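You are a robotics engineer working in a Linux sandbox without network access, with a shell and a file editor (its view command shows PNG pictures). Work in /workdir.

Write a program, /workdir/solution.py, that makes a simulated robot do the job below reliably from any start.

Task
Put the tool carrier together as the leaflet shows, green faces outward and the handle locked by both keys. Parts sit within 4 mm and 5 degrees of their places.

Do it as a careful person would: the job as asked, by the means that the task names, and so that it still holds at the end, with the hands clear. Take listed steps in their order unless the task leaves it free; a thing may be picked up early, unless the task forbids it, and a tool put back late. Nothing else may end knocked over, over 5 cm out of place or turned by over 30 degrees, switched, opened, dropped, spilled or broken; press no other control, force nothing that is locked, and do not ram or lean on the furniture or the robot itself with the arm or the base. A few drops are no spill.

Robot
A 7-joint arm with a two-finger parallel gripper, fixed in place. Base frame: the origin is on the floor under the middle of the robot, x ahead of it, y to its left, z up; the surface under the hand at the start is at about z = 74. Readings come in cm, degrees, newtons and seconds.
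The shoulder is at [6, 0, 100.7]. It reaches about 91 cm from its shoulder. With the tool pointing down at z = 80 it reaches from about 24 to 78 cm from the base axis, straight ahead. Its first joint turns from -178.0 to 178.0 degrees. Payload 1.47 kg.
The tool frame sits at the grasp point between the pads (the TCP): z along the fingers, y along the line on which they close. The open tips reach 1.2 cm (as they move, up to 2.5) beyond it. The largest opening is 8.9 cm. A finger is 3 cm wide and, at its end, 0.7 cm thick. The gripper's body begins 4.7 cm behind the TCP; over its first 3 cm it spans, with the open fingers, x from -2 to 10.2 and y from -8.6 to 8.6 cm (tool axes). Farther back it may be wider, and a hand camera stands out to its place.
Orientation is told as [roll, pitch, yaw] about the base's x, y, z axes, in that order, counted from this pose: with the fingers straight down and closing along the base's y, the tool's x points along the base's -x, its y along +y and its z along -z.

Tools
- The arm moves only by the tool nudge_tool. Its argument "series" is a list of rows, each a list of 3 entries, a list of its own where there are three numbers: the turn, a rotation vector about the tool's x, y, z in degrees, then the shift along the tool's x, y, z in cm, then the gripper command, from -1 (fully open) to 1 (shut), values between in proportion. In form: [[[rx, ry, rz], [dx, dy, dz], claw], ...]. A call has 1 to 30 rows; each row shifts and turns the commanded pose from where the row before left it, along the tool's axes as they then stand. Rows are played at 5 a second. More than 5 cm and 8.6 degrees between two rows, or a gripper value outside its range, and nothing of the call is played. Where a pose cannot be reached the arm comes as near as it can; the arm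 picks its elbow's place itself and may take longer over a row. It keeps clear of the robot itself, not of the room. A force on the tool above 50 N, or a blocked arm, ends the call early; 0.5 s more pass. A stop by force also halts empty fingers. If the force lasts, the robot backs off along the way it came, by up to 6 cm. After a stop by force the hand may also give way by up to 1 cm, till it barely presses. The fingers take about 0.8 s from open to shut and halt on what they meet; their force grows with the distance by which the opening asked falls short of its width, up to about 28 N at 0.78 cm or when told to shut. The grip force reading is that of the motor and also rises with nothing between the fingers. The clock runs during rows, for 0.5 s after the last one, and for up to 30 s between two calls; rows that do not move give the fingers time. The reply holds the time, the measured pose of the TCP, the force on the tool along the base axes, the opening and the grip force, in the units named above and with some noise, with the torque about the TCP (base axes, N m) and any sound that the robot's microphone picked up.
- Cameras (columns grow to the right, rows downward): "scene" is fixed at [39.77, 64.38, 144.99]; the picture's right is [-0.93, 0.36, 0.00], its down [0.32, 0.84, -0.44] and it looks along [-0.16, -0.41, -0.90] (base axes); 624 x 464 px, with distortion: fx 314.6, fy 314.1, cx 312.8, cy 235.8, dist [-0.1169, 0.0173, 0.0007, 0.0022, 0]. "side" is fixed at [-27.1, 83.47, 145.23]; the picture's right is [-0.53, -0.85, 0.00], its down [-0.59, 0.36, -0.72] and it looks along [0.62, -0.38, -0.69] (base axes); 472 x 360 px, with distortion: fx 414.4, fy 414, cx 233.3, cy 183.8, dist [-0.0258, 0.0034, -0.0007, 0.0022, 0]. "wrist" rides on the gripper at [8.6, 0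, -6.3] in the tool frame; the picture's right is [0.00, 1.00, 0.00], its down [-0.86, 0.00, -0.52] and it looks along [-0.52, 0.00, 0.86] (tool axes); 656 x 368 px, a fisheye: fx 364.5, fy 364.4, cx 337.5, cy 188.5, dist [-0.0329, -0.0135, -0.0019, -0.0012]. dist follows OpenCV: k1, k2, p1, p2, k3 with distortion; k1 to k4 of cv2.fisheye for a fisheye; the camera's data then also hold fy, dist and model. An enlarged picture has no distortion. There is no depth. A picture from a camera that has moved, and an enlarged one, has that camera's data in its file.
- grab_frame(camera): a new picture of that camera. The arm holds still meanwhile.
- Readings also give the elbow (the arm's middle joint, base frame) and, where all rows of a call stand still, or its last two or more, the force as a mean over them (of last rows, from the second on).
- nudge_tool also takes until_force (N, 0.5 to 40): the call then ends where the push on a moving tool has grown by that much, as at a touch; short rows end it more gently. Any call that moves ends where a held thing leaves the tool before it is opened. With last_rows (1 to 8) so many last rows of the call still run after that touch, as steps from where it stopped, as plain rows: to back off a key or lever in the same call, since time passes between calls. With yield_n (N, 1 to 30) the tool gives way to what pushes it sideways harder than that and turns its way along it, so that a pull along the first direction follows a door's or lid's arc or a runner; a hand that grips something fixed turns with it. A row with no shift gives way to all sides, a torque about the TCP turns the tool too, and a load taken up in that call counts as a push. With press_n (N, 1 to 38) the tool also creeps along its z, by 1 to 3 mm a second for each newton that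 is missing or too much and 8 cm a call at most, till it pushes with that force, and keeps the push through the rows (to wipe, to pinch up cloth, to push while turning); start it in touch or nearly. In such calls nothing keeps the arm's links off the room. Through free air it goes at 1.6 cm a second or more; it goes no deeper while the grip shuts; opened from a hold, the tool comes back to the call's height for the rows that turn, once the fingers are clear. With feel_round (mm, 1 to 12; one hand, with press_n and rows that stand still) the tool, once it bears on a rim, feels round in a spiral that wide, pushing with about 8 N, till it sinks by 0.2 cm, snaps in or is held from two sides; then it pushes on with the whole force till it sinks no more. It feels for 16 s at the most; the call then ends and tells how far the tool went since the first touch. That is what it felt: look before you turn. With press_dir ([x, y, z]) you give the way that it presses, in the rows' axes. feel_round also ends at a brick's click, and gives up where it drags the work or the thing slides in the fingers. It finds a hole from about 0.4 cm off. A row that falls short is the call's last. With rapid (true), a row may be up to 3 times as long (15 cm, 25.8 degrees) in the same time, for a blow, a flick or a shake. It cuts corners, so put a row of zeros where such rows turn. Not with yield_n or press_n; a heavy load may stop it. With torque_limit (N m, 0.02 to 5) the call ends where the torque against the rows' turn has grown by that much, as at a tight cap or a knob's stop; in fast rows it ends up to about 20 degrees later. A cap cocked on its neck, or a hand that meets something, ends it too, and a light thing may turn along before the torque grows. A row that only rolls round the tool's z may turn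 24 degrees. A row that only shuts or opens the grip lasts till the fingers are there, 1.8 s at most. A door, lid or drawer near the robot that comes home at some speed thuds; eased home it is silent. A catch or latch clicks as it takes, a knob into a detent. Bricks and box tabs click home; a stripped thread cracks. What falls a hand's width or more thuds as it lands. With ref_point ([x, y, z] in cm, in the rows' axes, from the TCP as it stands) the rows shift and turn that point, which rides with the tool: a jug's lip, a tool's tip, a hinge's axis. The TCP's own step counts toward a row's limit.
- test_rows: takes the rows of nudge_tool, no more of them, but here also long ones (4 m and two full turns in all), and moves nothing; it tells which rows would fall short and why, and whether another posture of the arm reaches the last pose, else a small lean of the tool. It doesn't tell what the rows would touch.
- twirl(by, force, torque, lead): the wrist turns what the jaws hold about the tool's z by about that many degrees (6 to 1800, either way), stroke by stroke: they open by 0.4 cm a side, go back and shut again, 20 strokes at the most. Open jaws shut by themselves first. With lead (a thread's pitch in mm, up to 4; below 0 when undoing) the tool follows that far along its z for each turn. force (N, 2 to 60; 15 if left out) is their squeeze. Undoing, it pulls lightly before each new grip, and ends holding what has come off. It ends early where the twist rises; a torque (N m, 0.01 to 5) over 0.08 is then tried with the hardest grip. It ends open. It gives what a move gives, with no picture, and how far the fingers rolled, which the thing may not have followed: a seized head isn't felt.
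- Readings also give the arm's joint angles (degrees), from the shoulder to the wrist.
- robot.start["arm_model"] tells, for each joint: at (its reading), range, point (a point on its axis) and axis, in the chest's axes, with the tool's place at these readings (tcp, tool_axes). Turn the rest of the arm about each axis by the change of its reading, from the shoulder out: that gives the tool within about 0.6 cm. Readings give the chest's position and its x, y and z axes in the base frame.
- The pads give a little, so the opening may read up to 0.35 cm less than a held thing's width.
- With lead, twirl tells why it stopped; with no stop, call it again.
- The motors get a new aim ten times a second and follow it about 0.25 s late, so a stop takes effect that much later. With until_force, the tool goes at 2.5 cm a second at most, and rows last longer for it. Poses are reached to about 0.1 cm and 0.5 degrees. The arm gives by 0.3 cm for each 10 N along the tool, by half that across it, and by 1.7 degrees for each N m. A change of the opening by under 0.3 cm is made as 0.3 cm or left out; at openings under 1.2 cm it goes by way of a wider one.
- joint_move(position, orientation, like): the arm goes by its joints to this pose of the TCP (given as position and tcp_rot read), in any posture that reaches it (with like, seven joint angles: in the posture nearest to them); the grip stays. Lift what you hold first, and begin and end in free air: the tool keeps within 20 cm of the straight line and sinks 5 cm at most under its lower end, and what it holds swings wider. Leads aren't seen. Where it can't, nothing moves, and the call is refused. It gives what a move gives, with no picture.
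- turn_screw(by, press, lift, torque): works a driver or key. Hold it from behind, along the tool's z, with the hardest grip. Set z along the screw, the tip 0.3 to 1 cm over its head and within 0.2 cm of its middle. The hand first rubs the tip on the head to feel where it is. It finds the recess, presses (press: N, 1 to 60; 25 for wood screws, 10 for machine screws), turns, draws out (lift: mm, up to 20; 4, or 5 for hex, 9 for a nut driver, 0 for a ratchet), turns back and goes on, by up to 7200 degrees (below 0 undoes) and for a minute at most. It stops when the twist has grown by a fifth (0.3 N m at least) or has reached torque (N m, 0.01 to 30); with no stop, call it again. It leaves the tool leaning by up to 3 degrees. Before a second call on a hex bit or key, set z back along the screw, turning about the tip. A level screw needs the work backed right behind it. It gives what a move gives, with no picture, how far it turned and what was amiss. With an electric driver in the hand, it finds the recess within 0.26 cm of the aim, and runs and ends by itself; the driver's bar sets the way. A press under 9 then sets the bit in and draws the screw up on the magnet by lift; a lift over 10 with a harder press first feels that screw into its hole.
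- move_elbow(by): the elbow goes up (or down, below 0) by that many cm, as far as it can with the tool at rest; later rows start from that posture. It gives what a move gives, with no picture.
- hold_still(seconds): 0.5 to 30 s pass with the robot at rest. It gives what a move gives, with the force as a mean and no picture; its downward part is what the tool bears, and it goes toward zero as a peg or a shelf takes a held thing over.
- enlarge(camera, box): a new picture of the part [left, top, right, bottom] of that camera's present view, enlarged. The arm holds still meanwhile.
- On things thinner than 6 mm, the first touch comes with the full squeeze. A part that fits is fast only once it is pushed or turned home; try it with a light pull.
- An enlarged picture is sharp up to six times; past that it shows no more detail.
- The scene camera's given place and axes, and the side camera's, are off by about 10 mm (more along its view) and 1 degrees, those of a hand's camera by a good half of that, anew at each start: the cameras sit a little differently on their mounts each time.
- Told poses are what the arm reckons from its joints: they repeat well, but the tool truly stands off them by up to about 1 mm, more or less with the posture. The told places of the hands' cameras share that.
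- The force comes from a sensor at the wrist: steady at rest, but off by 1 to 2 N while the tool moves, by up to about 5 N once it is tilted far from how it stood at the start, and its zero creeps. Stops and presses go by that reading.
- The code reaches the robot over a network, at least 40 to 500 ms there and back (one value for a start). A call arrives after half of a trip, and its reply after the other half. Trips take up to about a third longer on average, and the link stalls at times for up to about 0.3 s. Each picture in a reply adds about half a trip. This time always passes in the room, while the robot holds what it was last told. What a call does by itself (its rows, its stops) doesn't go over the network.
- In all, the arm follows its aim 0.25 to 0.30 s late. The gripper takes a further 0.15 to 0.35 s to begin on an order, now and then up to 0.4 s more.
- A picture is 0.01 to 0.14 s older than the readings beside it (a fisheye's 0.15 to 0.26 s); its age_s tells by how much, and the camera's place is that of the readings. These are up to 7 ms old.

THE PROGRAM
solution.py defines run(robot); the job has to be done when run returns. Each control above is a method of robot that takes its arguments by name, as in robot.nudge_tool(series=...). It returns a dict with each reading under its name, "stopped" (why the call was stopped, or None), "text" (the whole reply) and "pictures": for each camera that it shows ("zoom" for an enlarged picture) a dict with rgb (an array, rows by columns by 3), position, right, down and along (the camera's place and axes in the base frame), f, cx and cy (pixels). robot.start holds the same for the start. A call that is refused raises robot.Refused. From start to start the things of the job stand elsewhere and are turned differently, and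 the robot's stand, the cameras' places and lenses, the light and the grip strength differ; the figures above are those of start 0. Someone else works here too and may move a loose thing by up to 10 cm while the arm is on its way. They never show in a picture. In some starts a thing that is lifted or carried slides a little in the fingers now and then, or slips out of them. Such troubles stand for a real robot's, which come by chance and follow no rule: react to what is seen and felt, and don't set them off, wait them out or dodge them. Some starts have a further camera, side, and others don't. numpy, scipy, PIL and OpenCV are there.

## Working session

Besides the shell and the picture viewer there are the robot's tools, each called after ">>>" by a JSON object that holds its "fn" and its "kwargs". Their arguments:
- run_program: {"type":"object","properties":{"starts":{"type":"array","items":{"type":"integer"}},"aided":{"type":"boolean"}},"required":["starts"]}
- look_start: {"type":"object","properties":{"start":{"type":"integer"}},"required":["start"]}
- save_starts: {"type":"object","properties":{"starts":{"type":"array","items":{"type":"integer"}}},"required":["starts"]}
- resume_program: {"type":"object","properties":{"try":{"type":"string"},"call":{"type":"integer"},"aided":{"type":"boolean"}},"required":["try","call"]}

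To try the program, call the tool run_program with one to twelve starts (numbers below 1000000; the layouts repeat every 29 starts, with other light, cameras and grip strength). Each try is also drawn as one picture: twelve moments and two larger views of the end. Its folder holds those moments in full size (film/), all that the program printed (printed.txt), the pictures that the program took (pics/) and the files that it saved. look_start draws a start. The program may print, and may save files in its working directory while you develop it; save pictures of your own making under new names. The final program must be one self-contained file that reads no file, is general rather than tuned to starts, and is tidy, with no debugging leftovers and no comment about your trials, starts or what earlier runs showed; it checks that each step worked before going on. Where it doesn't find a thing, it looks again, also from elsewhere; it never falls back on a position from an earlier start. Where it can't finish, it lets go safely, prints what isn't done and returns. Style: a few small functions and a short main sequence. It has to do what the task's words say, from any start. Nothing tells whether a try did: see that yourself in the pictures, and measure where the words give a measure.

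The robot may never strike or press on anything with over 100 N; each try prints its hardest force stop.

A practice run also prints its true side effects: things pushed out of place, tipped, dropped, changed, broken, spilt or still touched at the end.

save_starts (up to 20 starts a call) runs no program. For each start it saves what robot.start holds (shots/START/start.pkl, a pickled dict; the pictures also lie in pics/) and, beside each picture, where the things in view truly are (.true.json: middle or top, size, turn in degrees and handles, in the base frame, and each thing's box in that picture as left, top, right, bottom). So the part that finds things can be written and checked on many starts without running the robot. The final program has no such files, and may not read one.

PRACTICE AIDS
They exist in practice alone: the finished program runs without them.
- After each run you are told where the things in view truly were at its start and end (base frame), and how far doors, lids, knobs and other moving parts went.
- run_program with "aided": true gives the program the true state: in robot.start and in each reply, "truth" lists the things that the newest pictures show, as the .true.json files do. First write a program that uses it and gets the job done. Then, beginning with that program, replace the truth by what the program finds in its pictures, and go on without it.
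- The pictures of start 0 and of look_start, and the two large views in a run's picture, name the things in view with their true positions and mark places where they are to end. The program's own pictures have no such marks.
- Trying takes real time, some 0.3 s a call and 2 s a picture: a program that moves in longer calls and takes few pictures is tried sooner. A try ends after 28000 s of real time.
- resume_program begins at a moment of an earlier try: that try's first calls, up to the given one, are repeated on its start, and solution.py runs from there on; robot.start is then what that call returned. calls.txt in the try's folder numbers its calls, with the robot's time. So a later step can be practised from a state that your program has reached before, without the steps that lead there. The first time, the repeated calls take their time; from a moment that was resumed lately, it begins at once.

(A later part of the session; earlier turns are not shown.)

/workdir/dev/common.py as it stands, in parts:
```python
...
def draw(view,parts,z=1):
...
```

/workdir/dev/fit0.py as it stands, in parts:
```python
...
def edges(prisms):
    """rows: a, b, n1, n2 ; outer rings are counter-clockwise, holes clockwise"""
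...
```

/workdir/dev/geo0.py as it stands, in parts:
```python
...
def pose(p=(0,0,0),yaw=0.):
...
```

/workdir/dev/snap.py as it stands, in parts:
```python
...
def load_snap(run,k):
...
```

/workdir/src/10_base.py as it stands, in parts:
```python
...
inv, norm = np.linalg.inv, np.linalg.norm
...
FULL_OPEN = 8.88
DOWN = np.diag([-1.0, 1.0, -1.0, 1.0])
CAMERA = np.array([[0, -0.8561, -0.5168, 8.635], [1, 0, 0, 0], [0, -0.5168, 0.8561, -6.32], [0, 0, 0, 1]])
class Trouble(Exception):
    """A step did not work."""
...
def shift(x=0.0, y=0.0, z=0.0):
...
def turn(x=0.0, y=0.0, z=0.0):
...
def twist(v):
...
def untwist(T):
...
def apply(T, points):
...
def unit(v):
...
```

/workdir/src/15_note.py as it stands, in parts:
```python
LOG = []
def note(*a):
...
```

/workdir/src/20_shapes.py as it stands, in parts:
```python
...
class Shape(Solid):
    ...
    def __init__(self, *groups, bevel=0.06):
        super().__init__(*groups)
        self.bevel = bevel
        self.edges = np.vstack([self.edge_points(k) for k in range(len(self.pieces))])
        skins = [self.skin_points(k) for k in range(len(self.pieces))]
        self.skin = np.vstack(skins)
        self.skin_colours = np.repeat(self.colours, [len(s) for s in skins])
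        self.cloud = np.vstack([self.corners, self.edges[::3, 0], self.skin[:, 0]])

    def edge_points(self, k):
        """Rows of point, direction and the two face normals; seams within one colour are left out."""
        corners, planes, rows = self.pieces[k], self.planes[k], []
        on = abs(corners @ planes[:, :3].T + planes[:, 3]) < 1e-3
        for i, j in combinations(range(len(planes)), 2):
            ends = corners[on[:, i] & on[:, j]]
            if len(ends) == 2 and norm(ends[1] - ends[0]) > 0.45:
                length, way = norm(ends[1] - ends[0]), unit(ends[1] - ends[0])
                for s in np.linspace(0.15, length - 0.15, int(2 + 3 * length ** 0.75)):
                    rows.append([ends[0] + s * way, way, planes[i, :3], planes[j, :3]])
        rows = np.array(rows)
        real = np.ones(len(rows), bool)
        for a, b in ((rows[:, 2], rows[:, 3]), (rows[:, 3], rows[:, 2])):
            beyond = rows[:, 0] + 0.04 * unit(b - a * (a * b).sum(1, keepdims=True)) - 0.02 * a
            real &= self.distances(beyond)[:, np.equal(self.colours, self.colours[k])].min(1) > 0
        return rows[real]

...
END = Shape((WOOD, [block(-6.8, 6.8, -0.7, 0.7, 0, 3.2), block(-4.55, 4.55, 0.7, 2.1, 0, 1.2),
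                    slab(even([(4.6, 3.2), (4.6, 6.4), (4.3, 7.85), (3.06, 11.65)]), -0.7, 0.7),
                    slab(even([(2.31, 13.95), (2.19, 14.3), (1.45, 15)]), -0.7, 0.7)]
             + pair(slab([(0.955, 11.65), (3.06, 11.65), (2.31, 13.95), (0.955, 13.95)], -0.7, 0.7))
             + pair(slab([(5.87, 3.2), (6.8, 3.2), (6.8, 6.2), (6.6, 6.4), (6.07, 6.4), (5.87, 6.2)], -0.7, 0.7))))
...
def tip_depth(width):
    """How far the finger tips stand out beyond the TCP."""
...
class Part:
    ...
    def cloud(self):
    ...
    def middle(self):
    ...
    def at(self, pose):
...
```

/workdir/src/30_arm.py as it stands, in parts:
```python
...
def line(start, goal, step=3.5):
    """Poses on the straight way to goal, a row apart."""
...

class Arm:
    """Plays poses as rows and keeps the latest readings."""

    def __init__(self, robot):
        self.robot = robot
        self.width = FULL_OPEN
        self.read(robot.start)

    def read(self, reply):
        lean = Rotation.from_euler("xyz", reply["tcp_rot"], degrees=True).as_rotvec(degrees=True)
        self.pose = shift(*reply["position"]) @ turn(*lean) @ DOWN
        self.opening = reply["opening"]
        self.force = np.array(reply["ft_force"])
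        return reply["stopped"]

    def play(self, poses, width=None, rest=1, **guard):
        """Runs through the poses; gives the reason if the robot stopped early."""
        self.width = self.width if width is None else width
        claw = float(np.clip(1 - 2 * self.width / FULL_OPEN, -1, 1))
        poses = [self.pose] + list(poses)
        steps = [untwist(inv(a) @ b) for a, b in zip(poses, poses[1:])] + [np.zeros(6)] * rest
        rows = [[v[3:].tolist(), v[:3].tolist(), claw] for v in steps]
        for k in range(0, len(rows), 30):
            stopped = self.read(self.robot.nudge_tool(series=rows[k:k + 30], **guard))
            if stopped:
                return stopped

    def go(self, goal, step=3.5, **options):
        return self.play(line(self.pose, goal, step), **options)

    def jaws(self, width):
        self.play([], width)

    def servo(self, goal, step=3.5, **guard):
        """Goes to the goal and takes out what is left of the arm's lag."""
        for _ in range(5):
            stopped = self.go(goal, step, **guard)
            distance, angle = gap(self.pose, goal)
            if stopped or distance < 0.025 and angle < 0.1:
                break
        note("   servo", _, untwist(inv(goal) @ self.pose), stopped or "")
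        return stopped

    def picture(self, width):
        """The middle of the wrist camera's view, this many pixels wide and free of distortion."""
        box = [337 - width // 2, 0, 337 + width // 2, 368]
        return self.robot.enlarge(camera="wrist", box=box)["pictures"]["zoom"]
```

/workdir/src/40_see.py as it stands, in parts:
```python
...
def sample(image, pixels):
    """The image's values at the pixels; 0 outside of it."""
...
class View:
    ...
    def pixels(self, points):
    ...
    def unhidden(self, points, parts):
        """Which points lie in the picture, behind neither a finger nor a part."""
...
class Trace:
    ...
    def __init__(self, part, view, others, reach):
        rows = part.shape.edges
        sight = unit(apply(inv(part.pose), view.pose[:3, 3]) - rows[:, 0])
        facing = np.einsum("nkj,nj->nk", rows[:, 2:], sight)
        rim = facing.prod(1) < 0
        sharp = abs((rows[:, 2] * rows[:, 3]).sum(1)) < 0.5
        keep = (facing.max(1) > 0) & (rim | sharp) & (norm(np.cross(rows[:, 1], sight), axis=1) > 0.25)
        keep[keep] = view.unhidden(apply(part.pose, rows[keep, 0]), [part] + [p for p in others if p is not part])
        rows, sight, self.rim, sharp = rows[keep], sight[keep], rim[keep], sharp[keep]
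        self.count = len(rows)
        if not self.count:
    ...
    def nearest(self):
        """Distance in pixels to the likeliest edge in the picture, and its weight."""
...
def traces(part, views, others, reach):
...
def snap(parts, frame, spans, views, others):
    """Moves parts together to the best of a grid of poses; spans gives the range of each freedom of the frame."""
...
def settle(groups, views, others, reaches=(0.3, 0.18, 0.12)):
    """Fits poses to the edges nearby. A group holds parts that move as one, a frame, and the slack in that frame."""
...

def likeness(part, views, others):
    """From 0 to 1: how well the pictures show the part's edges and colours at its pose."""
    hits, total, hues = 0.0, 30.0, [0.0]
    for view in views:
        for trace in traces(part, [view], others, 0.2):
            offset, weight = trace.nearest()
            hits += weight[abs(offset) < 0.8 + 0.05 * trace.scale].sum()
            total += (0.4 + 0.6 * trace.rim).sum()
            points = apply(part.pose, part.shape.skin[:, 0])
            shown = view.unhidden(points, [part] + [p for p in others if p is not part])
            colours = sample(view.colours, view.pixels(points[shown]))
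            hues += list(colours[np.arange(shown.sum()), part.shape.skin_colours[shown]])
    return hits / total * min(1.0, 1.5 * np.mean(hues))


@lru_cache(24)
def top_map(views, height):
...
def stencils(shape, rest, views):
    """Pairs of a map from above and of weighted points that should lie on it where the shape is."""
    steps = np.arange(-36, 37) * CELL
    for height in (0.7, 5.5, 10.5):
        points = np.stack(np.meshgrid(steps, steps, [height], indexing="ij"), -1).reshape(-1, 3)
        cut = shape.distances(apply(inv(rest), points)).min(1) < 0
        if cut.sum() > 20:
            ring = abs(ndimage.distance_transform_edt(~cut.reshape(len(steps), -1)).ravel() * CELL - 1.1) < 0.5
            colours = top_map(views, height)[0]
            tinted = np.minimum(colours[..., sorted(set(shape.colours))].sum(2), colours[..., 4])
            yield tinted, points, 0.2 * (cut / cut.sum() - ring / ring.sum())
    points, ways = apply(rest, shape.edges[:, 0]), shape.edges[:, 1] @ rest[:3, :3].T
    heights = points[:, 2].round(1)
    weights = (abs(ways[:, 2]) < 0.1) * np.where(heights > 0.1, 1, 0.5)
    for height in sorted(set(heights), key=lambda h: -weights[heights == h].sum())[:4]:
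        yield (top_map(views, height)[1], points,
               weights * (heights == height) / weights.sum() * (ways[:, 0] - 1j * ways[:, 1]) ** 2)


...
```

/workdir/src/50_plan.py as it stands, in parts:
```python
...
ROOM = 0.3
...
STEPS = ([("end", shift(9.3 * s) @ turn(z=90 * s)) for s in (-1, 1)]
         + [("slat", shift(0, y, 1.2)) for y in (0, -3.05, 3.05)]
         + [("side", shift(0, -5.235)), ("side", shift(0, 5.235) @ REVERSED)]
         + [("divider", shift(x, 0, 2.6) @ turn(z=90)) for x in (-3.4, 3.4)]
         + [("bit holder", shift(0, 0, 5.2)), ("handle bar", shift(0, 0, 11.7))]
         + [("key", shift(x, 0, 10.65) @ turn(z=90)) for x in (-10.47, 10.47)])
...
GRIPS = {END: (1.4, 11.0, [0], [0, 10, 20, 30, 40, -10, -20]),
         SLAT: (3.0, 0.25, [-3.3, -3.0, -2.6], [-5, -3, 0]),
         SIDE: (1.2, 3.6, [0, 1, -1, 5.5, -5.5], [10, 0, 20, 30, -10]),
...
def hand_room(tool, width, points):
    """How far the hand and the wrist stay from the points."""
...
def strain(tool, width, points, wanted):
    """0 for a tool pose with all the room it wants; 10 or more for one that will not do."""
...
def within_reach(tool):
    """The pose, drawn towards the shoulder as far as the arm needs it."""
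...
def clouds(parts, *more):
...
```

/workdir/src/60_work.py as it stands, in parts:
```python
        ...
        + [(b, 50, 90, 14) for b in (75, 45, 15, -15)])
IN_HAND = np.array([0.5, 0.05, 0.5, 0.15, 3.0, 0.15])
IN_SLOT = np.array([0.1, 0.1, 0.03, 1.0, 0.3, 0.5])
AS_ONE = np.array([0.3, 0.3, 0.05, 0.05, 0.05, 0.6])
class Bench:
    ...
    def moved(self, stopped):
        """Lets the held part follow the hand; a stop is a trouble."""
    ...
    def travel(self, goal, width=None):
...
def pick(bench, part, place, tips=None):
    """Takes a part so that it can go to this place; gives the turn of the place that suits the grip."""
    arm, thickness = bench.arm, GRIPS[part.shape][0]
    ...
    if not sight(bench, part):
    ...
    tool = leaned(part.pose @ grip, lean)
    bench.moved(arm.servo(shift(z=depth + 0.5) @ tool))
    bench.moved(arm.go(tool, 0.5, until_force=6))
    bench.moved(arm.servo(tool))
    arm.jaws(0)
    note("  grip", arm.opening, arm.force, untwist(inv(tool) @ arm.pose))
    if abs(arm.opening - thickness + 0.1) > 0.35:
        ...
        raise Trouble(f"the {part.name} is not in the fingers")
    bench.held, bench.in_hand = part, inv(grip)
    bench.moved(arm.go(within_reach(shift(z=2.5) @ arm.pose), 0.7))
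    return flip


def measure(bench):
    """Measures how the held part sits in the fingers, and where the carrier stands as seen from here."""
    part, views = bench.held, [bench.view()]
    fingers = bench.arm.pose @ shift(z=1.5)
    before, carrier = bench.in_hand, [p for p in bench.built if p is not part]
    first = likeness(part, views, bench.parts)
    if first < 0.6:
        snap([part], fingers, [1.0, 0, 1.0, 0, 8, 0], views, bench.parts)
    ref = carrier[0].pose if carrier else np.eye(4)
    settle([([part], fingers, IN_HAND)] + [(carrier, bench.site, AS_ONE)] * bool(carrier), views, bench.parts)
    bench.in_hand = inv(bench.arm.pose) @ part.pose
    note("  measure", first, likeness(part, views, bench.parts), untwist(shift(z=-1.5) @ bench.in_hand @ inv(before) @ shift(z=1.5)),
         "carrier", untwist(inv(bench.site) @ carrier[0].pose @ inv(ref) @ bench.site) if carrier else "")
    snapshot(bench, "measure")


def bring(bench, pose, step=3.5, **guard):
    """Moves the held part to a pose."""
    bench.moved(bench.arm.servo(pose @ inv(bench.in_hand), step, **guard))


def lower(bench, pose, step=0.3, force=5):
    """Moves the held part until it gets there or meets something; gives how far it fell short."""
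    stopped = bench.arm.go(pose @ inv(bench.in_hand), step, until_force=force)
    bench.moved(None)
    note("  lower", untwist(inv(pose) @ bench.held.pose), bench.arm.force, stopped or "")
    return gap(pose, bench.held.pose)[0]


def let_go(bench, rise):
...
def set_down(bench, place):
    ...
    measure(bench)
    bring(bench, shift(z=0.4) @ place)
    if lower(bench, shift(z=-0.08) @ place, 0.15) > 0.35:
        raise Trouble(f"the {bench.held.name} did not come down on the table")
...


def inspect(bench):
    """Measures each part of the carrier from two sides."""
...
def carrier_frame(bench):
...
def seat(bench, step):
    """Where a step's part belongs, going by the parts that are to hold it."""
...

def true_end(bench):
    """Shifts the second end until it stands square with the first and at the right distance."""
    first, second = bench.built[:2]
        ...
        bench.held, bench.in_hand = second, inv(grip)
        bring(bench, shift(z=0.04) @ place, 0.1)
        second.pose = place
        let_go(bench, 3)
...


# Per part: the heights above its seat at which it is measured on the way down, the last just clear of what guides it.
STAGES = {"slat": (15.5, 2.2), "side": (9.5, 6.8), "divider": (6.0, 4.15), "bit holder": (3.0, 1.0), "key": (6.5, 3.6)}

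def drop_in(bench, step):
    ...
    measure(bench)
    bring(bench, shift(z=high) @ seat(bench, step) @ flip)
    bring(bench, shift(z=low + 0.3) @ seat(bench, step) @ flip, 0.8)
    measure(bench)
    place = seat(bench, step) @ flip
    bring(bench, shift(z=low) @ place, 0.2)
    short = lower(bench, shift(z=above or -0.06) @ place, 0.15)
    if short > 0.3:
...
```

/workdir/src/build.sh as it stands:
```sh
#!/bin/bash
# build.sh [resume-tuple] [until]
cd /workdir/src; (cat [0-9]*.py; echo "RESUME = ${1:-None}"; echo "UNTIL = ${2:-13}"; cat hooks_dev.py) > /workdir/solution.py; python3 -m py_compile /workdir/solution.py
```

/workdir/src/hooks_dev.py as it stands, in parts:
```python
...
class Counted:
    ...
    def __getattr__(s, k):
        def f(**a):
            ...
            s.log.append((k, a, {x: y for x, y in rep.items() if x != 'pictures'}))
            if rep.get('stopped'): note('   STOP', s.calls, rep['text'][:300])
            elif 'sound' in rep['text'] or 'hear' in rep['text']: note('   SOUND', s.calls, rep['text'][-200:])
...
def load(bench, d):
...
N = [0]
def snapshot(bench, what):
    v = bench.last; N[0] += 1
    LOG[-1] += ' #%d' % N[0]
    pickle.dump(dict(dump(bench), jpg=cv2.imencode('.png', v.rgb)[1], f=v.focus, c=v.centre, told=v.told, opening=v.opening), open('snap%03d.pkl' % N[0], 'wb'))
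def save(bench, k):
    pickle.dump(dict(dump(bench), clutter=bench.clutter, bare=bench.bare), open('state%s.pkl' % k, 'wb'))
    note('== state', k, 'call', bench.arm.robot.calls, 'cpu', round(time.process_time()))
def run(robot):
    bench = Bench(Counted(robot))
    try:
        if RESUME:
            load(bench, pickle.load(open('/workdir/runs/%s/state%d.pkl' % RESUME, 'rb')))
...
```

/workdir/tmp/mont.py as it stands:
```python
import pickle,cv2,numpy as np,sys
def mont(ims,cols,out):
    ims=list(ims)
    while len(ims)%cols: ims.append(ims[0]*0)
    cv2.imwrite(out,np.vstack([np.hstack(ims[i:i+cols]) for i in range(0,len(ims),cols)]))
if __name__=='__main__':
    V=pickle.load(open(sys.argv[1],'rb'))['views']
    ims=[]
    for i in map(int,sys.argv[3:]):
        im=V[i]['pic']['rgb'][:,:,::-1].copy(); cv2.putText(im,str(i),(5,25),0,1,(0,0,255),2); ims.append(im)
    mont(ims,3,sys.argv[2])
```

```bash
cd /workdir/dev; python3 - <<'E'
from common import *
L=pickle.load(open('/workdir/runs/011_start0/calls.pkl','rb'))
def P(r): return shift(*r['position'])@turn(*Rotation.from_euler('xyz',r['tcp_rot'],degrees=True).as_rotvec(degrees=True))@DOWN
st=pickle.load(open('/workdir/shots/0/start.pkl','rb'))
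C=P(st); E=[];B=[]
np.set_printoptions(precision=3,suppress=True,linewidth=200,floatmode='fixed',sign=' ')
for i,(k,a,r) in enumerate(L[:211]):
    if k!='nudge_tool': continue
    for row in a['series']: C=C@shift(*row[1])@turn(*row[0])
    M=P(r); E.append(untwist(inv(C)@M)); B.append(M[:3,3]-C[:3,3])
E=np.array(E);B=np.array(B)
for q in (0,2,10,50,90,98,100): print(q,np.percentile(E,q,axis=0),np.percentile(B,q,axis=0))
print(E[:20])
E
```

```text
0 [-0.194 -0.255 -0.087 -0.337 -0.428 -0.491] [-0.043 -0.063 -0.360]
2 [-0.160 -0.210 -0.059 -0.248 -0.323 -0.471] [-0.008 -0.035 -0.298]
10 [-0.094 -0.155 -0.011 -0.137 -0.207 -0.359] [ 0.010 -0.002 -0.163]
50 [ 0.021  0.002  0.070  0.045  0.009 -0.092] [ 0.084  0.059 -0.069]
90 [ 0.102  0.142  0.168  0.235  0.264  0.104] [ 0.218  0.130  0.009]
98 [ 0.212  0.287  0.300  0.305  0.399  0.242] [ 0.293  0.175  0.061]
100 [ 0.254  0.337  0.362  0.347  0.430  0.300] [ 0.342  0.208  0.086]
[[ 0.000 -0.050  0.040  0.000  0.000  0.000]
 [-0.051 -0.013 -0.036  0.048  0.100  0.086]
 [ 0.007 -0.034 -0.036  0.081 -0.038 -0.242]
 [-0.010 -0.001  0.010 -0.028 -0.115 -0.247]
 [-0.017 -0.045  0.067 -0.107 -0.151 -0.178]
 [ 0.004 -0.038  0.027  0.102 -0.071  0.057]
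 [-0.066 -0.022  0.018  0.124  0.091 -0.046]
 [-0.001 -0.028  0.008  0.050 -0.246 -0.205]
 [-0.011 -0.037  0.001 -0.025 -0.205 -0.249]
 [-0.033  0.025 -0.052  0.089  0.074 -0.157]
 [-0.064 -0.019 -0.010 -0.186  0.190 -0.072]
 [-0.045 -0.084 -0.008 -0.105  0.142  0.104]
 [ 0.026 -0.057 -0.061 -0.146 -0.028 -0.009]
 [ 0.022  0.036 -0.043 -0.045  0.041 -0.037]
 [ 0.007  0.063 -0.079 -0.045  0.041 -0.037]
 [-0.020  0.028 -0.034  0.081  0.262 -0.031]
 [ 0.007  0.021  0.069  0.147  0.291 -0.195]
 [ 0.011  0.001  0.035  0.276  0.004 -0.164]
 [ 0.065 -0.006  0.026  0.099 -0.019  0.280]
 [ 0.029  0.037  0.020 -0.097 -0.118 -0.103]]
```

```bash
cd /workdir/dev; python3 - <<'E'
from snap import *
ims=[]
for k,ch in ((2,[-0.02,-0.02,0.37,0.04,-1.9,0]),(5,[0.25,0.03,0.12,-0.06,-0.79,0.01])):
    d,v,parts=load_snap('011_start0',k)
    p=parts[d['held']]
    ih=shift(z=1.5)@inv(twist(ch))@shift(z=-1.5)@d['in_hand']
    print(ih.round(2), v.opening)
    p.pose=v.tool@ih
    im=draw(v,[p],3)
    ims.append(im[150:1968,750:1300])
cv2.imwrite('../tmp/m.png',np.hstack(ims))
E
```

```text
[[-1.    0.   -0.   -0.  ]
 [ 0.    1.   -0.    0.  ]
 [ 0.   -0.   -1.   13.53]
 [ 0.    0.    0.    1.  ]] 1.41
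[[-1.   -0.    0.    0.  ]
 [-0.    1.   -0.    0.  ]
 [-0.   -0.   -1.   13.52]
 [ 0.    0.    0.    1.  ]] 1.41
```

View /workdir/tmp/m.png

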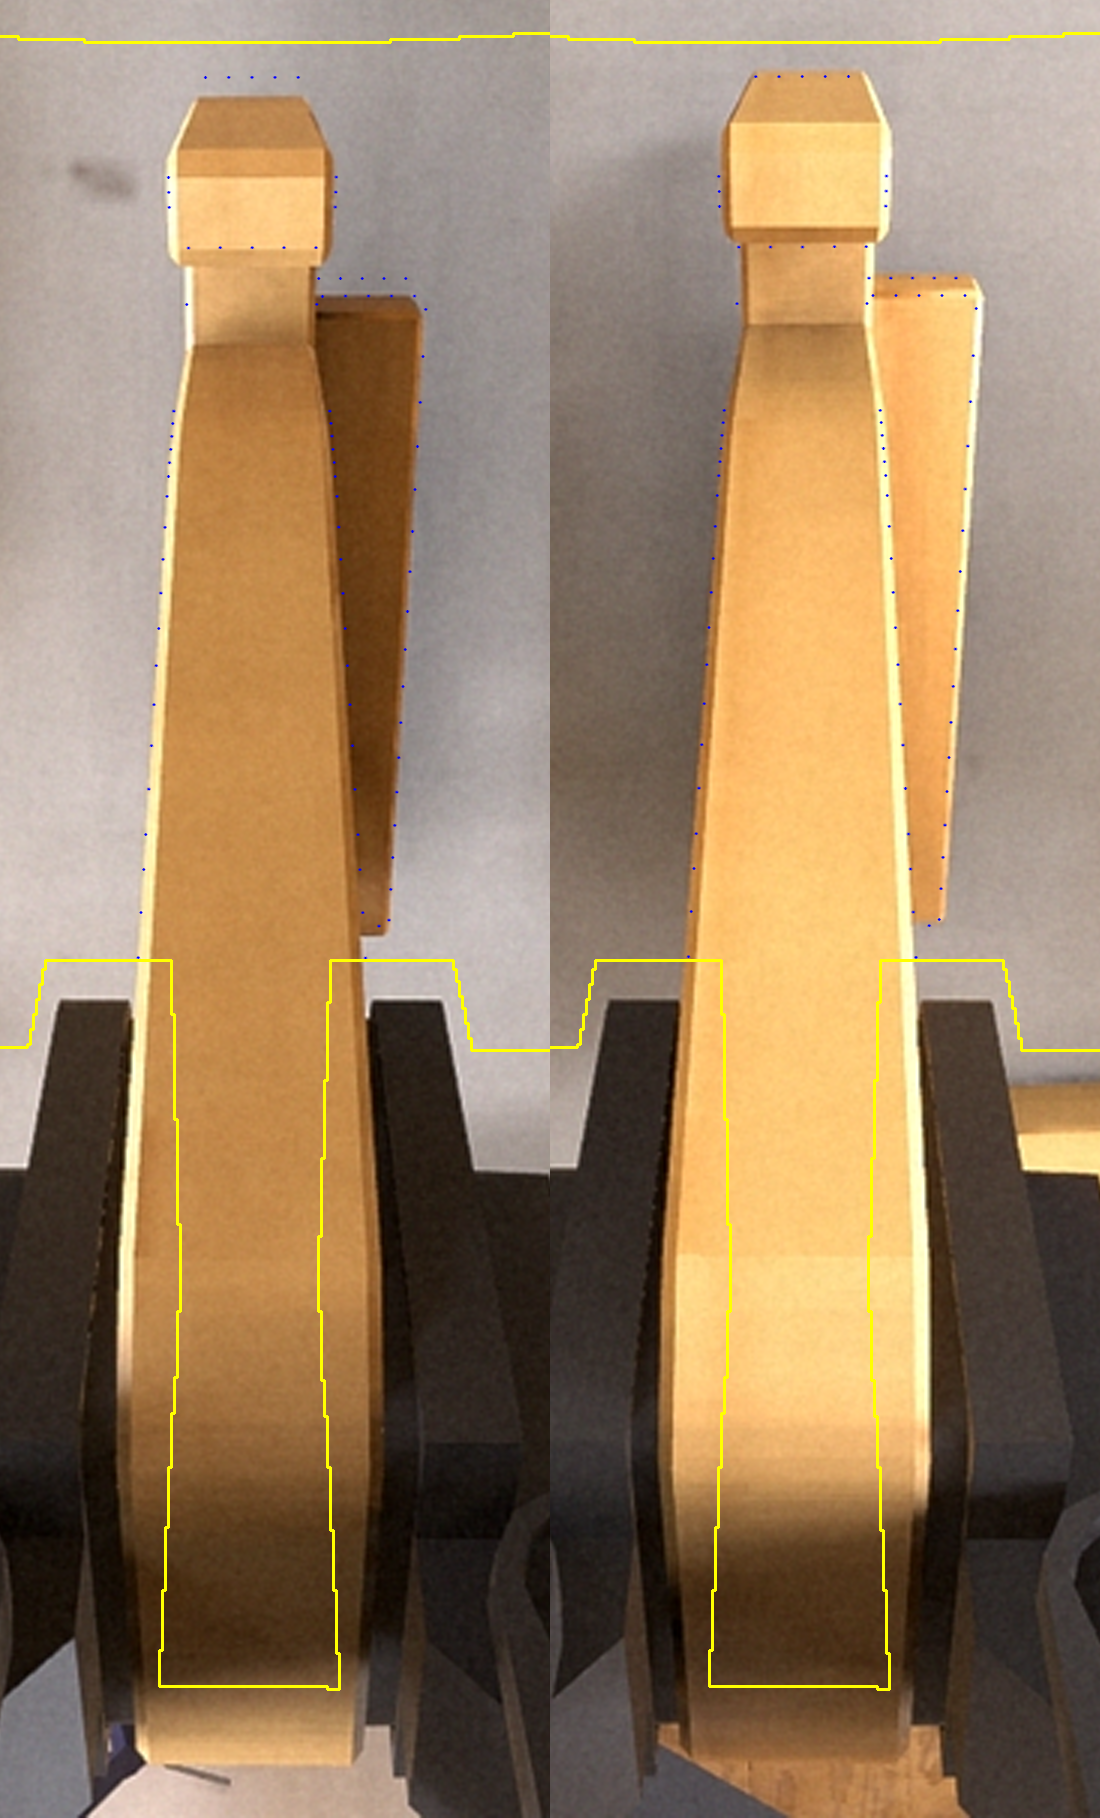

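```bash
cd /workdir; cat src/hooks_ramp.py; head -c 5000 runs/012_start0/log.txt
```

```text
def run(robot):
    arm=Arm(robot); f=open('log.txt','w')
    arm.play(sweep(arm.pose,unpolar([40,52,105,20,0,0])))
    arm.go(unpolar([40,52,105,20,0,0]),rest=3)
    def rows(*R):
        arm.read(robot.nudge_tool(series=[[list(map(float,r[3:])),list(map(float,r[:3])),-1] for r in R]+[[[0,0,0],[0,0,0],-1]]))
    np.set_printoptions(precision=2,suppress=True,linewidth=200,floatmode='fixed',sign=' ')
    E=np.eye(6)
    for name,ax,st,n in (('yaw',5,.1,12),('pitch',4,.1,12),('x',0,.025,10),('z',2,.025,10)):
        M=arm.pose; print(name,file=f)
        for k in range(n):
            rows(E[ax]*st); print('%.3f'%(st*(k+1)),untwist(inv(M)@arm.pose),file=f)
    M=arm.pose; print('return from afar',file=f)
    for v in (E[2]*-1,E[2]*1,E[0],-E[0],E[5]*2,-E[5]*2,E[4]*2,-E[4]*2,E[2]*-1):
        rows(v,0*v,-v); print(v,untwist(inv(M)@arm.pose),file=f)
    print('ramp with excursion',file=f)
    for ax,st in ((5,.1),(4,.1),(0,.025)):
      M=arm.pose
      for k in range(6):
        v=E[ax]*st*15; rows(v,0*v,-v+E[ax]*st); print(ax,'%.3f'%(st*(k+1)),untwist(inv(M)@arm.pose),file=f)
    f.close()
yaw
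0.100 [-0.00  0.00 -0.01 -0.00  0.00  0.00]
0.200 [-0.00  0.00 -0.01 -0.00  0.00  0.00]
0.300 [-0.00  0.00 -0.01 -0.00  0.00  0.00]
0.400 [-0.00  0.00 -0.01 -0.00 -0.00  0.50]
0.500 [-0.00  0.00 -0.01 -0.00 -0.00  0.50]
0.600 [-0.00  0.00 -0.01 -0.00 -0.00  0.50]
0.700 [-0.00  0.00 -0.01 -0.00 -0.00  0.50]
0.800 [-0.00  0.00 -0.01 -0.00 -0.00  0.50]
0.900 [-0.00  0.00 -0.01 -0.00 -0.01  1.00]
1.000 [-0.00  0.00 -0.01 -0.00 -0.01  1.00]
1.100 [-0.00  0.00 -0.01 -0.00 -0.01  1.00]
1.200 [-0.00  0.00 -0.01 -0.00 -0.01  1.00]
pitch
0.100 [-0.00 -0.00  0.00  0.00  0.00 -0.00]
0.200 [-0.00 -0.00  0.00  0.00  0.00 -0.00]
0.300 [-0.01  0.01  0.01  0.10  0.50  0.00]
0.400 [-0.01  0.01  0.00  0.10  0.50  0.00]
0.500 [-0.01  0.01  0.00  0.10  0.50  0.00]
0.600 [-0.01  0.01  0.00  0.10  0.50  0.00]
0.700 [-0.01  0.01  0.00  0.10  0.50  0.00]
0.800 [-0.02  0.00  0.01  0.20  1.00  0.00]
0.900 [-0.02  0.00  0.00  0.20  1.00  0.00]
1.000 [-0.02  0.00  0.00  0.20  1.00  0.00]
1.100 [-0.02  0.00  0.00  0.20  1.00  0.00]
1.200 [-0.02  0.00  0.00  0.20  1.00  0.00]
x
0.025 [ 0.12 -0.03  0.00  0.00 -0.00 -0.00]
0.050 [ 0.12 -0.03  0.00  0.00 -0.00 -0.00]
0.075 [ 0.12 -0.03  0.00  0.00 -0.00 -0.00]
0.100 [ 0.12 -0.03  0.00  0.00 -0.00 -0.00]
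0.125 [ 0.11 -0.02  0.00  0.00 -0.00 -0.00]
0.150 [ 0.17 -0.03 -0.01  0.00 -0.00 -0.00]
0.175 [ 0.16 -0.02 -0.01  0.00 -0.00 -0.00]
0.200 [ 0.16 -0.03 -0.01  0.00 -0.00 -0.00]
0.225 [ 0.24 -0.03 -0.05  0.00 -0.00 -0.00]
0.250 [ 0.24 -0.03 -0.04  0.00 -0.00 -0.00]
z
0.025 [ 0.00 -0.00  0.00  0.00 -0.00 -0.00]
0.050 [ 0.00 -0.00  0.00  0.00 -0.00 -0.00]
0.075 [ 0.00 -0.00  0.00  0.00 -0.00 -0.00]
0.100 [ 0.01 -0.02  0.14  0.00 -0.00 -0.00]
0.125 [ 0.01 -0.02  0.13  0.00 -0.00 -0.00]
0.150 [ 0.01 -0.02  0.13  0.00 -0.00 -0.00]
0.175 [ 0.01 -0.02  0.13  0.00 -0.00 -0.00]
0.200 [ 0.01 -0.02  0.13  0.00 -0.00 -0.00]
0.225 [ 0.00 -0.03  0.21  0.00 -0.00 -0.00]
0.250 [ 0.01 -0.02  0.21  0.00 -0.00 -0.00]
return from afar
[-0.00 -0.00 -1.00 -0.00 -0.00 -0.00] [-0.01 -0.00  0.03  0.00 -0.00 -0.00]
[ 0.00  0.00  1.00  0.00  0.00  0.00] [-0.01 -0.00 -0.00  0.00 -0.00 -0.00]
[ 1.00  0.00  0.00  0.00  0.00  0.00] [-0.02 -0.01  0.02  0.00 -0.00 -0.00]
[-1.00 -0.00 -0.00 -0.00 -0.00 -0.00] [-0.05 -0.01 -0.00  0.00 -0.00 -0.00]
[ 0.00  0.00  0.00  0.00  0.00  2.00] [-0.00 -0.04  0.01  0.09  0.30  0.30]
[-0.00 -0.00 -0.00 -0.00 -0.00 -2.00] [-0.01 -0.04  0.01  0.10  0.30  0.10]
[ 0.00  0.00  0.00  0.00  2.00  0.00] [ 0.02 -0.00  0.01 -0.20  0.60  0.10]
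[-0.00 -0.00 -0.00 -0.00 -2.00 -0.00] [-0.03  0.04 -0.00  0.10  0.20  0.10]
[-0.00 -0.00 -1.00 -0.00 -0.00 -0.00] [-0.01  0.05  0.01  0.10  0.20  0.10]
ramp with excursion
5 0.100 [ 0.00  0.00 -0.02 -0.01 -0.00  0.40]
5 0.200 [ 0.00  0.00 -0.02 -0.01 -0.00  0.40]
5 0.300 [ 0.00  0.00 -0.01 -0.00 -0.00  0.20]
5 0.400 [-0.01  0.01 -0.01 -0.01  0.00  0.70]
5 0.500 [-0.02 -0.09 -0.01 -0.01  0.00  0.70]
5 0.600 [-0.02 -0.09 -0.00 -0.01  0.00  0.70]
4 0.100 [ 0.03  0.04  0.00  0.10  0.20 -0.00]
4 0.200 [ 0.03  0.06  0.01 -0.30  0.50  0.00]
4 0.300 [ 0.01  0.06  0.00 -0.30  0.50  0.00]
4 0.400 [ 0.00  0.06 -0.01 -0.30  0.50  0.00]
4 0.500 [ 0.02  0.05 -0.03 -0.20  0.80  0.00]
4 0.600 [ 0.02  0.05 -0.05 -0.20  0.80  0.00]
0 0.025 [ 0.04  0.00  0.00  0.00  0.00 -0.00]
0 0.050 [ 0.09 -0.04  0.05  0.00  0.00 -0.00]
0 0.075 [ 0.09 -0.04  0.07  0.00  0.00 -0.00]
0 0.100 [ 0.09 -0.04  0.08  0.00  0.00 -0.00]
0 0.125 [ 0.20 -0.00  0.02  0.00  0.00 -0.00]
0 0.150 [ 0.18  0.01  0.03  0.00  0.00 -0.00]
```

```bash
cd /workdir/dev; python3 - <<'E'
from common import *
site=shift(50,0,74)@turn(z=90)
ends=[Part('end',END,site@STEPS[0][1]),Part('end',END,site@STEPS[1][1]@shift(y=-ROOM))]
pts=np.vstack([apply(e.pose,np.vstack([END.edges[:,0],END.skin[:,0]])) for e in ends])
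for y,tips,above in ((0,.25,0),(3.05,.75,.8)):
  for off in (-2.4,-2.6,-2.8,-3.0,-3.3):
    row=[]
    for pitch in (0,-3,-5,-7,-10):
        h=tips+1.55*abs(np.sin(np.radians(pitch)))
        g=shift(z=h)@DOWN@shift(off)@turn(y=pitch)@shift(z=-tip_depth(3))
        room=min(hand_room(site@shift(ROOM/2,y,1.2+above+dz)@g,3.5,pts) for dz in (0,1,2,4,6,8))
        q=apply(inv(g@CAMERA),np.array([[8.54,0,1.4],[-8.54,0,1.4]]))
        row.append('%5.2f %5.1f %5.1f'%(room,*np.degrees(np.arctan2(q[:,1],q[:,2]))))
    print(y,off,' | '.join(row))
E
```

```text
0 -2.4  0.35  31.5 -47.9 | -0.11  30.3 -48.4 | -0.30  29.6 -48.7 | -0.50  28.8 -49.0 | -0.91  27.6 -49.3
0 -2.6  0.52  31.2 -49.2 |  0.05  30.0 -49.9 | -0.18  29.3 -50.3 | -0.34  28.5 -50.6 | -0.78  27.4 -51.1
0 -2.8  0.35  30.8 -50.6 |  0.22  29.7 -51.3 | -0.06  29.0 -51.8 | -0.27  28.3 -52.3 | -0.66  27.1 -52.8
0 -3.0  0.15  30.5 -51.9 |  0.35  29.4 -52.8 |  0.06  28.7 -53.3 | -0.11  28.0 -53.9 | -0.52  26.9 -54.6
0 -3.3 -0.15  30.0 -53.8 |  0.41  29.0 -54.9 |  0.30  28.3 -55.5 |  0.12  27.6 -56.2 | -0.29  26.5 -57.1
3.05 -2.4  0.29  30.0 -46.9 | -0.05  28.8 -47.5 | -0.34  28.1 -47.9 | -0.60  27.3 -48.3 | -0.90  26.1 -48.7
3.05 -2.6  0.46  29.6 -48.2 |  0.11  28.5 -48.9 | -0.18  27.8 -49.4 | -0.45  27.0 -49.8 | -0.75  25.8 -50.4
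3.05 -2.8  0.35  29.3 -49.5 |  0.22  28.2 -50.3 | -0.02  27.5 -50.8 | -0.29  26.7 -51.3 | -0.60  25.6 -52.0
3.05 -3.0  0.15  29.0 -50.7 |  0.33  27.9 -51.6 |  0.15  27.2 -52.2 | -0.15  26.4 -52.8 | -0.45  25.3 -53.6
3.05 -3.3 -0.15  28.4 -52.6 |  0.40  27.4 -53.6 |  0.33  26.7 -54.3 |  0.06  26.0 -55.0 | -0.23  24.9 -56.0
```

```bash
cd /workdir/src; python3 - <<'E'
import re
def sub(f,a,b,n=1):
    s=open(f).read(); assert s.count(a)>=1,(f,a); open(f,'w').write(s.replace(a,b) if n==0 else s.replace(a,b,n))
# dense edges
sub('20_shapes.py',"int(2 + 3 * length ** 0.75)):","int(7 + 12 * length ** 0.75)):")
sub('20_shapes.py',"self.edges[::3, 0]","self.edges[::10, 0]")
sub('40_see.py',"""        rows = part.shape.edges
""","""        rows = part.shape.edges[::int(np.clip(norm(part.middle() - view.pose[:3, 3]) / 9, 1, 4))]
""")
sub('40_see.py',"apply(rest, shape.edges[:, 0]), shape.edges[:, 1] @","apply(rest, shape.edges[::4, 0]), shape.edges[::4, 1] @")
s=open('30_arm.py').read()
a=s.index('class Arm:'); b=s.index('    def picture(')
s=s[:a]+'''class Arm:
    """Plays poses as rows and keeps the latest readings."""

    def __init__(self, robot):
        self.robot = robot
        self.width = FULL_OPEN
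        self.read(robot.start)
        self.aim = self.pose

    def read(self, reply):
        lean = Rotation.from_euler("xyz", reply["tcp_rot"], degrees=True).as_rotvec(degrees=True)
        self.pose = shift(*reply["position"]) @ turn(*lean) @ DOWN
        self.opening = reply["opening"]
        self.force = np.array(reply["ft_force"])
        return reply["stopped"]

    def play(self, poses, width=None, rest=1, **guard):
        """Runs through the poses; gives the reason if the robot stopped early."""
        self.width = self.width if width is None else width
        claw = float(np.clip(1 - 2 * self.width / FULL_OPEN, -1, 1))
        poses = [self.aim] + list(poses)
        steps = [untwist(inv(a) @ b) for a, b in zip(poses, poses[1:])] + [np.zeros(6)] * rest
        rows = [[v[3:].tolist(), v[:3].tolist(), claw] for v in steps]
        for k in range(0, len(rows), 30):
            stopped = self.read(self.robot.nudge_tool(series=rows[k:k + 30], **guard))
            if stopped:
                break
        # The motors leave out turns below a quarter degree; asking for them again would only make them hunt.
        left = untwist(inv(self.pose) @ poses[-1])[3:]
        self.aim = self.pose @ turn(*unit(left) * min(norm(left), 0.28))
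        return stopped

    def go(self, goal, step=3.5, **options):
        stopped = self.play(line(self.pose, goal, step), **options)
        note("   go", untwist(inv(goal) @ self.pose), self.force, stopped and stopped[:60] or "")
        return stopped

    def jaws(self, width):
        self.play([], width)

'''+s[b:]
open('30_arm.py','w').write(s)
sub('50_plan.py',"SLAT: (3.0, 0.25, [-3.3, -3.0, -2.6], [-5, -3, 0]),","SLAT: (3.0, 0.3, [-3.35], [-4]),")
s=open('40_see.py').read()
a=s.index('def likeness('); b=s.index('@lru_cache(24)')
s=s[:a]+'''def edge_hits(part, views, others):
    """How many of the part's edge points lie on an edge in the pictures, and how many should."""
    hits, total = 0.0, 30.0
    for trace in traces(part, views, others, 0.2):
        offset, weight = trace.nearest()
        hits += weight[abs(offset) < 0.8 + 0.05 * trace.scale].sum()
        total += (0.4 + 0.6 * trace.rim).sum()
    return hits, total


def likeness(part, views, others):
    """From 0 to 1: how well the pictures show the part's edges and colours at its pose."""
    points, hues = apply(part.pose, part.shape.skin[:, 0]), []
    for view in views:
        shown = view.unhidden(points, [part] + [p for p in others if p is not part])
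        colours = sample(view.colours, view.pixels(points[shown]))
        hues += list(colours[np.arange(shown.sum()), part.shape.skin_colours[shown]])
    return np.divide(*edge_hits(part, views, others)) * min(1.0, 1.5 * np.mean(hues + [0.0]))


'''+s[b:]
open('40_see.py','w').write(s)

s=open('60_work.py').read()
s=s.replace("IN_HAND = np.array([0.5, 0.05, 0.5, 0.15, 3.0, 0.15])","AS_TAKEN = np.array([0.04, 0.02, 0.03, 0.1, 0.25, 0.1])\nSLID = np.array([0.5, 0.02, 0.5, 0.1, 3.0, 0.1])")
s=s.replace('''    bench.moved(arm.servo(shift(z=depth + 0.5) @ tool))
    bench.moved(arm.go(tool, 0.5, until_force=6))
    bench.moved(arm.servo(tool))
    arm.jaws(0)
''','''    bench.moved(arm.go(shift(z=depth + 0.5) @ tool))
    bench.moved(arm.go(tool, 0.5, until_force=6))
    arm.jaws(0)
''')
s=s.replace('''    bench.held, bench.in_hand = part, inv(grip)
    bench.moved(arm.go(within_reach(shift(z=2.5) @ arm.pose), 0.7))
''','''    bench.held = part
    bench.in_hand = twist(untwist(inv(arm.pose) @ part.pose @ grip) * [1, 0, 1, 0, 1, 0]) @ inv(grip)
    bench.moved(arm.go(within_reach(shift(z=2.5) @ arm.pose), 0.7))
''')
a=s.index('def measure('); b=s.index('def lower(')
s=s[:a]+'''def measure(bench):
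    """Measures how the held part sits in the fingers, and where the carrier stands as seen from here."""
    part, views = bench.held, [bench.view()]
    fingers = bench.arm.pose @ shift(z=1.5)
    before, carrier = bench.in_hand, [p for p in bench.built if p is not part]
    others = [p for p in bench.parts if p is not part]
    slid = part.at(part.pose)
    snap([slid], fingers, [1.0, 0, 1.0, 0, 8, 0], views, others)
    settle([([slid], fingers, SLID)], views, others)
    settle([([part], fingers, AS_TAKEN)], views, others)
    hits = [edge_hits(p, views, others)[0] for p in (part, slid)]
    note("   slid?", np.array(hits), untwist(inv(fingers) @ slid.pose @ inv(part.pose) @ fingers))
    if hits[1] > 1.05 * hits[0] + 5:
        part.pose = slid.pose
    ref = carrier[0].pose if carrier else np.eye(4)
    if carrier:
        settle([(carrier, bench.site, AS_ONE)], views, bench.parts)
    bench.in_hand = inv(bench.arm.pose) @ part.pose
    note("  measure", likeness(part, views, bench.parts), untwist(shift(z=-1.5) @ bench.in_hand @ inv(before) @ shift(z=1.5)),
         "carrier", untwist(inv(bench.site) @ carrier[0].pose @ inv(ref) @ bench.site) if carrier else "")
    snapshot(bench, "measure")


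def bring(bench, pose, step=3.5, **guard):
    """Moves the held part to a pose."""
    bench.moved(bench.arm.go(pose @ inv(bench.in_hand), step, **guard))


'''+s[b:]
s=s.replace('''    bring(bench, shift(z=0.4) @ place)
''','''    bring(bench, shift(z=1.0) @ place, 0.8)
    bring(bench, shift(z=0.4) @ place)
''')
s=s.replace("arm.servo(","arm.go(")
s=s.replace('''    bring(bench, shift(z=high) @ seat(bench, step) @ flip)
    bring(bench, shift(z=low + 0.3) @ seat(bench, step) @ flip, 0.8)
    measure(bench)
    place = seat(bench, step) @ flip
    bring(bench, shift(z=low) @ place, 0.2)
''','''    bring(bench, shift(z=high - 0.5) @ seat(bench, step) @ flip)
    bring(bench, shift(z=low + 0.8) @ seat(bench, step) @ flip, 0.5, until_force=4)
    measure(bench)
    place = seat(bench, step) @ flip
    bring(bench, shift(z=low + 0.4) @ place)
    bring(bench, shift(z=low) @ place)
''')
s=s.replace('''STAGES = {"slat": (15.5, 2.2)''','''STAGES = {"slat": (16.0, 2.2)''')
s=s.replace('''def true_end(bench):''','''def push_slats(bench):
    """Pushes the outer slats in until the sides have room beside them."""
    arm = bench.arm
    for _ in range(3):
        frame = carrier_frame(bench)
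        edges = [apply(inv(frame), slat.cloud())[:, 1] for slat in bench.built[2:5]]
        note("push_slats", np.min(edges), np.max(edges))
        sides = [side for side in (-1, 1) if np.max(side * np.array(edges)) > 4.63]
        if not sides:
            return
        for side in sides:
            options = [frame @ shift(0, 6.6 * side, 1.6 + tip_depth(0)) @ flip @ DOWN @ shift(x)
                       for flip in (SAME, REVERSED) for x in (0, -1, -2, -3)]
            tool = min(options, key=lambda T: strain(T, 0, bench.points(), 1.0)
                       + strain(shift(*-1.4 * side * frame[:3, 1]) @ T, 0, clouds(bench.built[:2]), 1.0))
            bench.travel(shift(z=8) @ tool, 0)
            bench.moved(arm.go(tool, 0.5, until_force=5))
            arm.go(shift(*-1.38 * side * frame[:3, 1]) @ tool, 0.15, until_force=5)
            bench.moved(arm.play(line(arm.pose, tool, 0.7) + line(tool, shift(z=8) @ tool)))
        inspect(bench)
    raise Trouble("the slats do not lie close together")


def true_end(bench):''')
s=s.replace('''            true_end(bench)
''','''            push_slats(bench)
            true_end(bench)
''')
s=s.replace('''        bring(bench, shift(z=0.04) @ place, 0.1)
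''','''        bench.in_hand = twist(untwist(inv(arm.pose) @ second.pose @ grip) * [1, 0, 1, 0, 1, 0]) @ inv(grip)
        bring(bench, shift(z=0.15) @ place, 0.1)
        lower(bench, shift(z=-0.05) @ place, 0.2)
''')
open('60_work.py','w').write(s)
s=open('hooks_dev.py').read()
s=s.replace("""            if rep.get('stopped')""","""            if rep.get('truth'): s.truth = rep['truth']
            if rep.get('stopped')""")
s=s.replace("""    LOG[-1] += ' #%d' % N[0]
""","""    LOG[-1] += ' #%d' % N[0]
    if what == 'measure' and hasattr(bench.arm.robot, 'truth'):
        h = bench.held; t = min(bench.arm.robot.truth, key=lambda t: norm(h.middle() - t['centre']))
        c = h.cloud()
        note('   truth', t['name'], t['centre'] - h.middle(), 'tilt', t['tilt'], 'z', np.array(t['foot_top_z']) - [c[:, 2].min(), c[:, 2].max()])
    open('log.txt', 'w').write('\\n'.join(LOG) + '\\n')
""")
open('hooks_dev.py','w').write(s)
E
./build.sh && cd ../dev && time python3 t_det.py 010_start0 010_start12 010_start23 2>&1 | tail -40
```

```text
010_start0 spots 1191 [-0.03  0.58  0.23 -0.39 -0.43 -0.12] edges [-0.01  0.59  0.29 -0.32 -0.44 -0.09] t 2 9 1
    10 0.11/-1 0.09/-0 0.11/-0 0.09/0 0.05/-0 0.11/-0 0.09/-0 0.14/0 0.06/0 0.05/0
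     side [.95, .07, .89]  end [.88, .91]  stand [.85]  slat [.86, .85, .76]  handle bar [.83]  bit holder [.77]
010_start12 spots 860 [ 0.15 -0.35  0.98 -0.39  0.04  0.18] edges [ 0.19 -0.38  0.94 -0.43  0.01  0.21] t 2 9 1
    10 0.07/-0 0.05/-0 0.08/-0 0.12/0 0.07/0 0.08/0 0.02/-0 0.02/0 0.05/0 0.08/0
     side [.92, .88]  end [.88, .9]  stand [.88]  slat [.8, .91, .86]  handle bar [.82]  bit holder [.86]
010_start23 spots 947 [ 0.02  0.05 -0.47 -0.35 -0.   -0.16] edges [ 0.08  0.08 -0.47 -0.3  -0.05 -0.16] t 2 10 1
    10 0.12/-0 0.16/1 0.10/1 0.16/-0 0.07/0 0.13/-0 0.18/0 0.13/-0 0.09/0 0.16/1
     side [.81, .87]  end [.91, .84]  stand [.77]  slat [.83, .83, .87]  handle bar [.86]  bit holder [.81]
real	0m36.635s
user	0m43.098s
sys	0m2.503s
```

```bash
cd /workdir; sed -n 90,98p runs/011_start0/calls.txt | cut -c1-150; cd src; ./build.sh "('011_start0',2)" 13
```

```text
90 223.2 s nudge_tool
91 225.0 s nudge_tool
92 229.6 s nudge_tool
93 230.0 s enlarge
94 234.8 s nudge_tool
95 235.2 s enlarge
96 242.5 s nudge_tool
97 243.0 s enlarge
98 244.8 s nudge_tool
```

>>> {"fn": "resume_program", "kwargs": {"try": "011_start0", "call": 94, "aided": true}}

```text
start 0: the program ran to its end; ended at 494 s after 93 calls; force stops 0; side effects: none; picture: runs/013_start0/film.png
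truly, at the start (base frame, cm): carrier end middle [33.3, 57.9, 81.5], turned -47.0 degrees; carrier end middle [57.6, 35.9, 81.5], turned -138.0 degrees; floor slat middle [47.7, 54.7, 74.7], turned 54.0 degrees; floor slat middle [51.4, 45.2, 74.7], turned 48.0 degrees; floor slat middle [51.0, 17.9, 74.7], turned -40.0 degrees; carrier side middle [31.4, 69.1, 77.2], turned 61.0 degrees; carrier divider middle [21.4, 45.0, 76.4], turned 61.0 degrees; handle key middle [29.1, 40.8, 77.3], turned 61.0 degrees; carrier side middle [19.4, 67.8, 77.2], turned -127.0 degrees; carrier divider middle [23.8, 49.2, 76.4], turned 61.0 degrees; handle key middle [31.5, 45.0, 77.3], turned 61.0 degrees; bit holder middle [38.1, 34.5, 74.8], turned -141.0 degrees; handle bar middle [16.9, 76.4, 75.1], turned 50.0 degrees; slotted stand middle [24.7, 46.0, 74.9], turned -29.0 degrees
truly, at the end (base frame, cm): carrier end middle [64.5, 21.5, 81.5], turned 138.0 degrees; carrier end middle [51.6, 33.3, 81.5], turned -43.0 degrees; floor slat middle [60.6, 30.1, 75.9], turned -46.0 degrees; floor slat middle [56.5, 25.7, 75.9], turned -46.0 degrees; floor slat middle [58.6, 27.8, 75.9], turned 134.0 degrees; carrier side middle [31.4, 69.1, 77.2], turned 61.0 degrees; carrier divider middle [21.4, 45.0, 76.4], turned 61.0 degrees; handle key middle [29.1, 40.8, 77.3], turned 61.0 degrees; carrier side middle [19.4, 67.8, 77.2], turned -127.0 degrees; carrier divider middle [23.8, 49.2, 76.4], turned 61.0 degrees; handle key middle [31.5, 45.0, 77.3], turned 61.0 degrees; bit holder middle [38.1, 34.5, 74.8], turned -141.0 degrees; handle bar middle [16.9, 76.4, 75.1], turned 50.0 degrees; walnut rail middle [68.0, 12.1, 74.9], turned 44.0 degrees; walnut rail middle [73.7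, 6.5, 74.9], turned 46.0 degrees; soccer ball middle [81.6, 39.3, 84.2], turned -51.0 degrees
lution.py", line 1172, in push_slats
    raise Trouble("the slats do not lie close together")
<run_path>.Trouble: the slats do not lie close together
```

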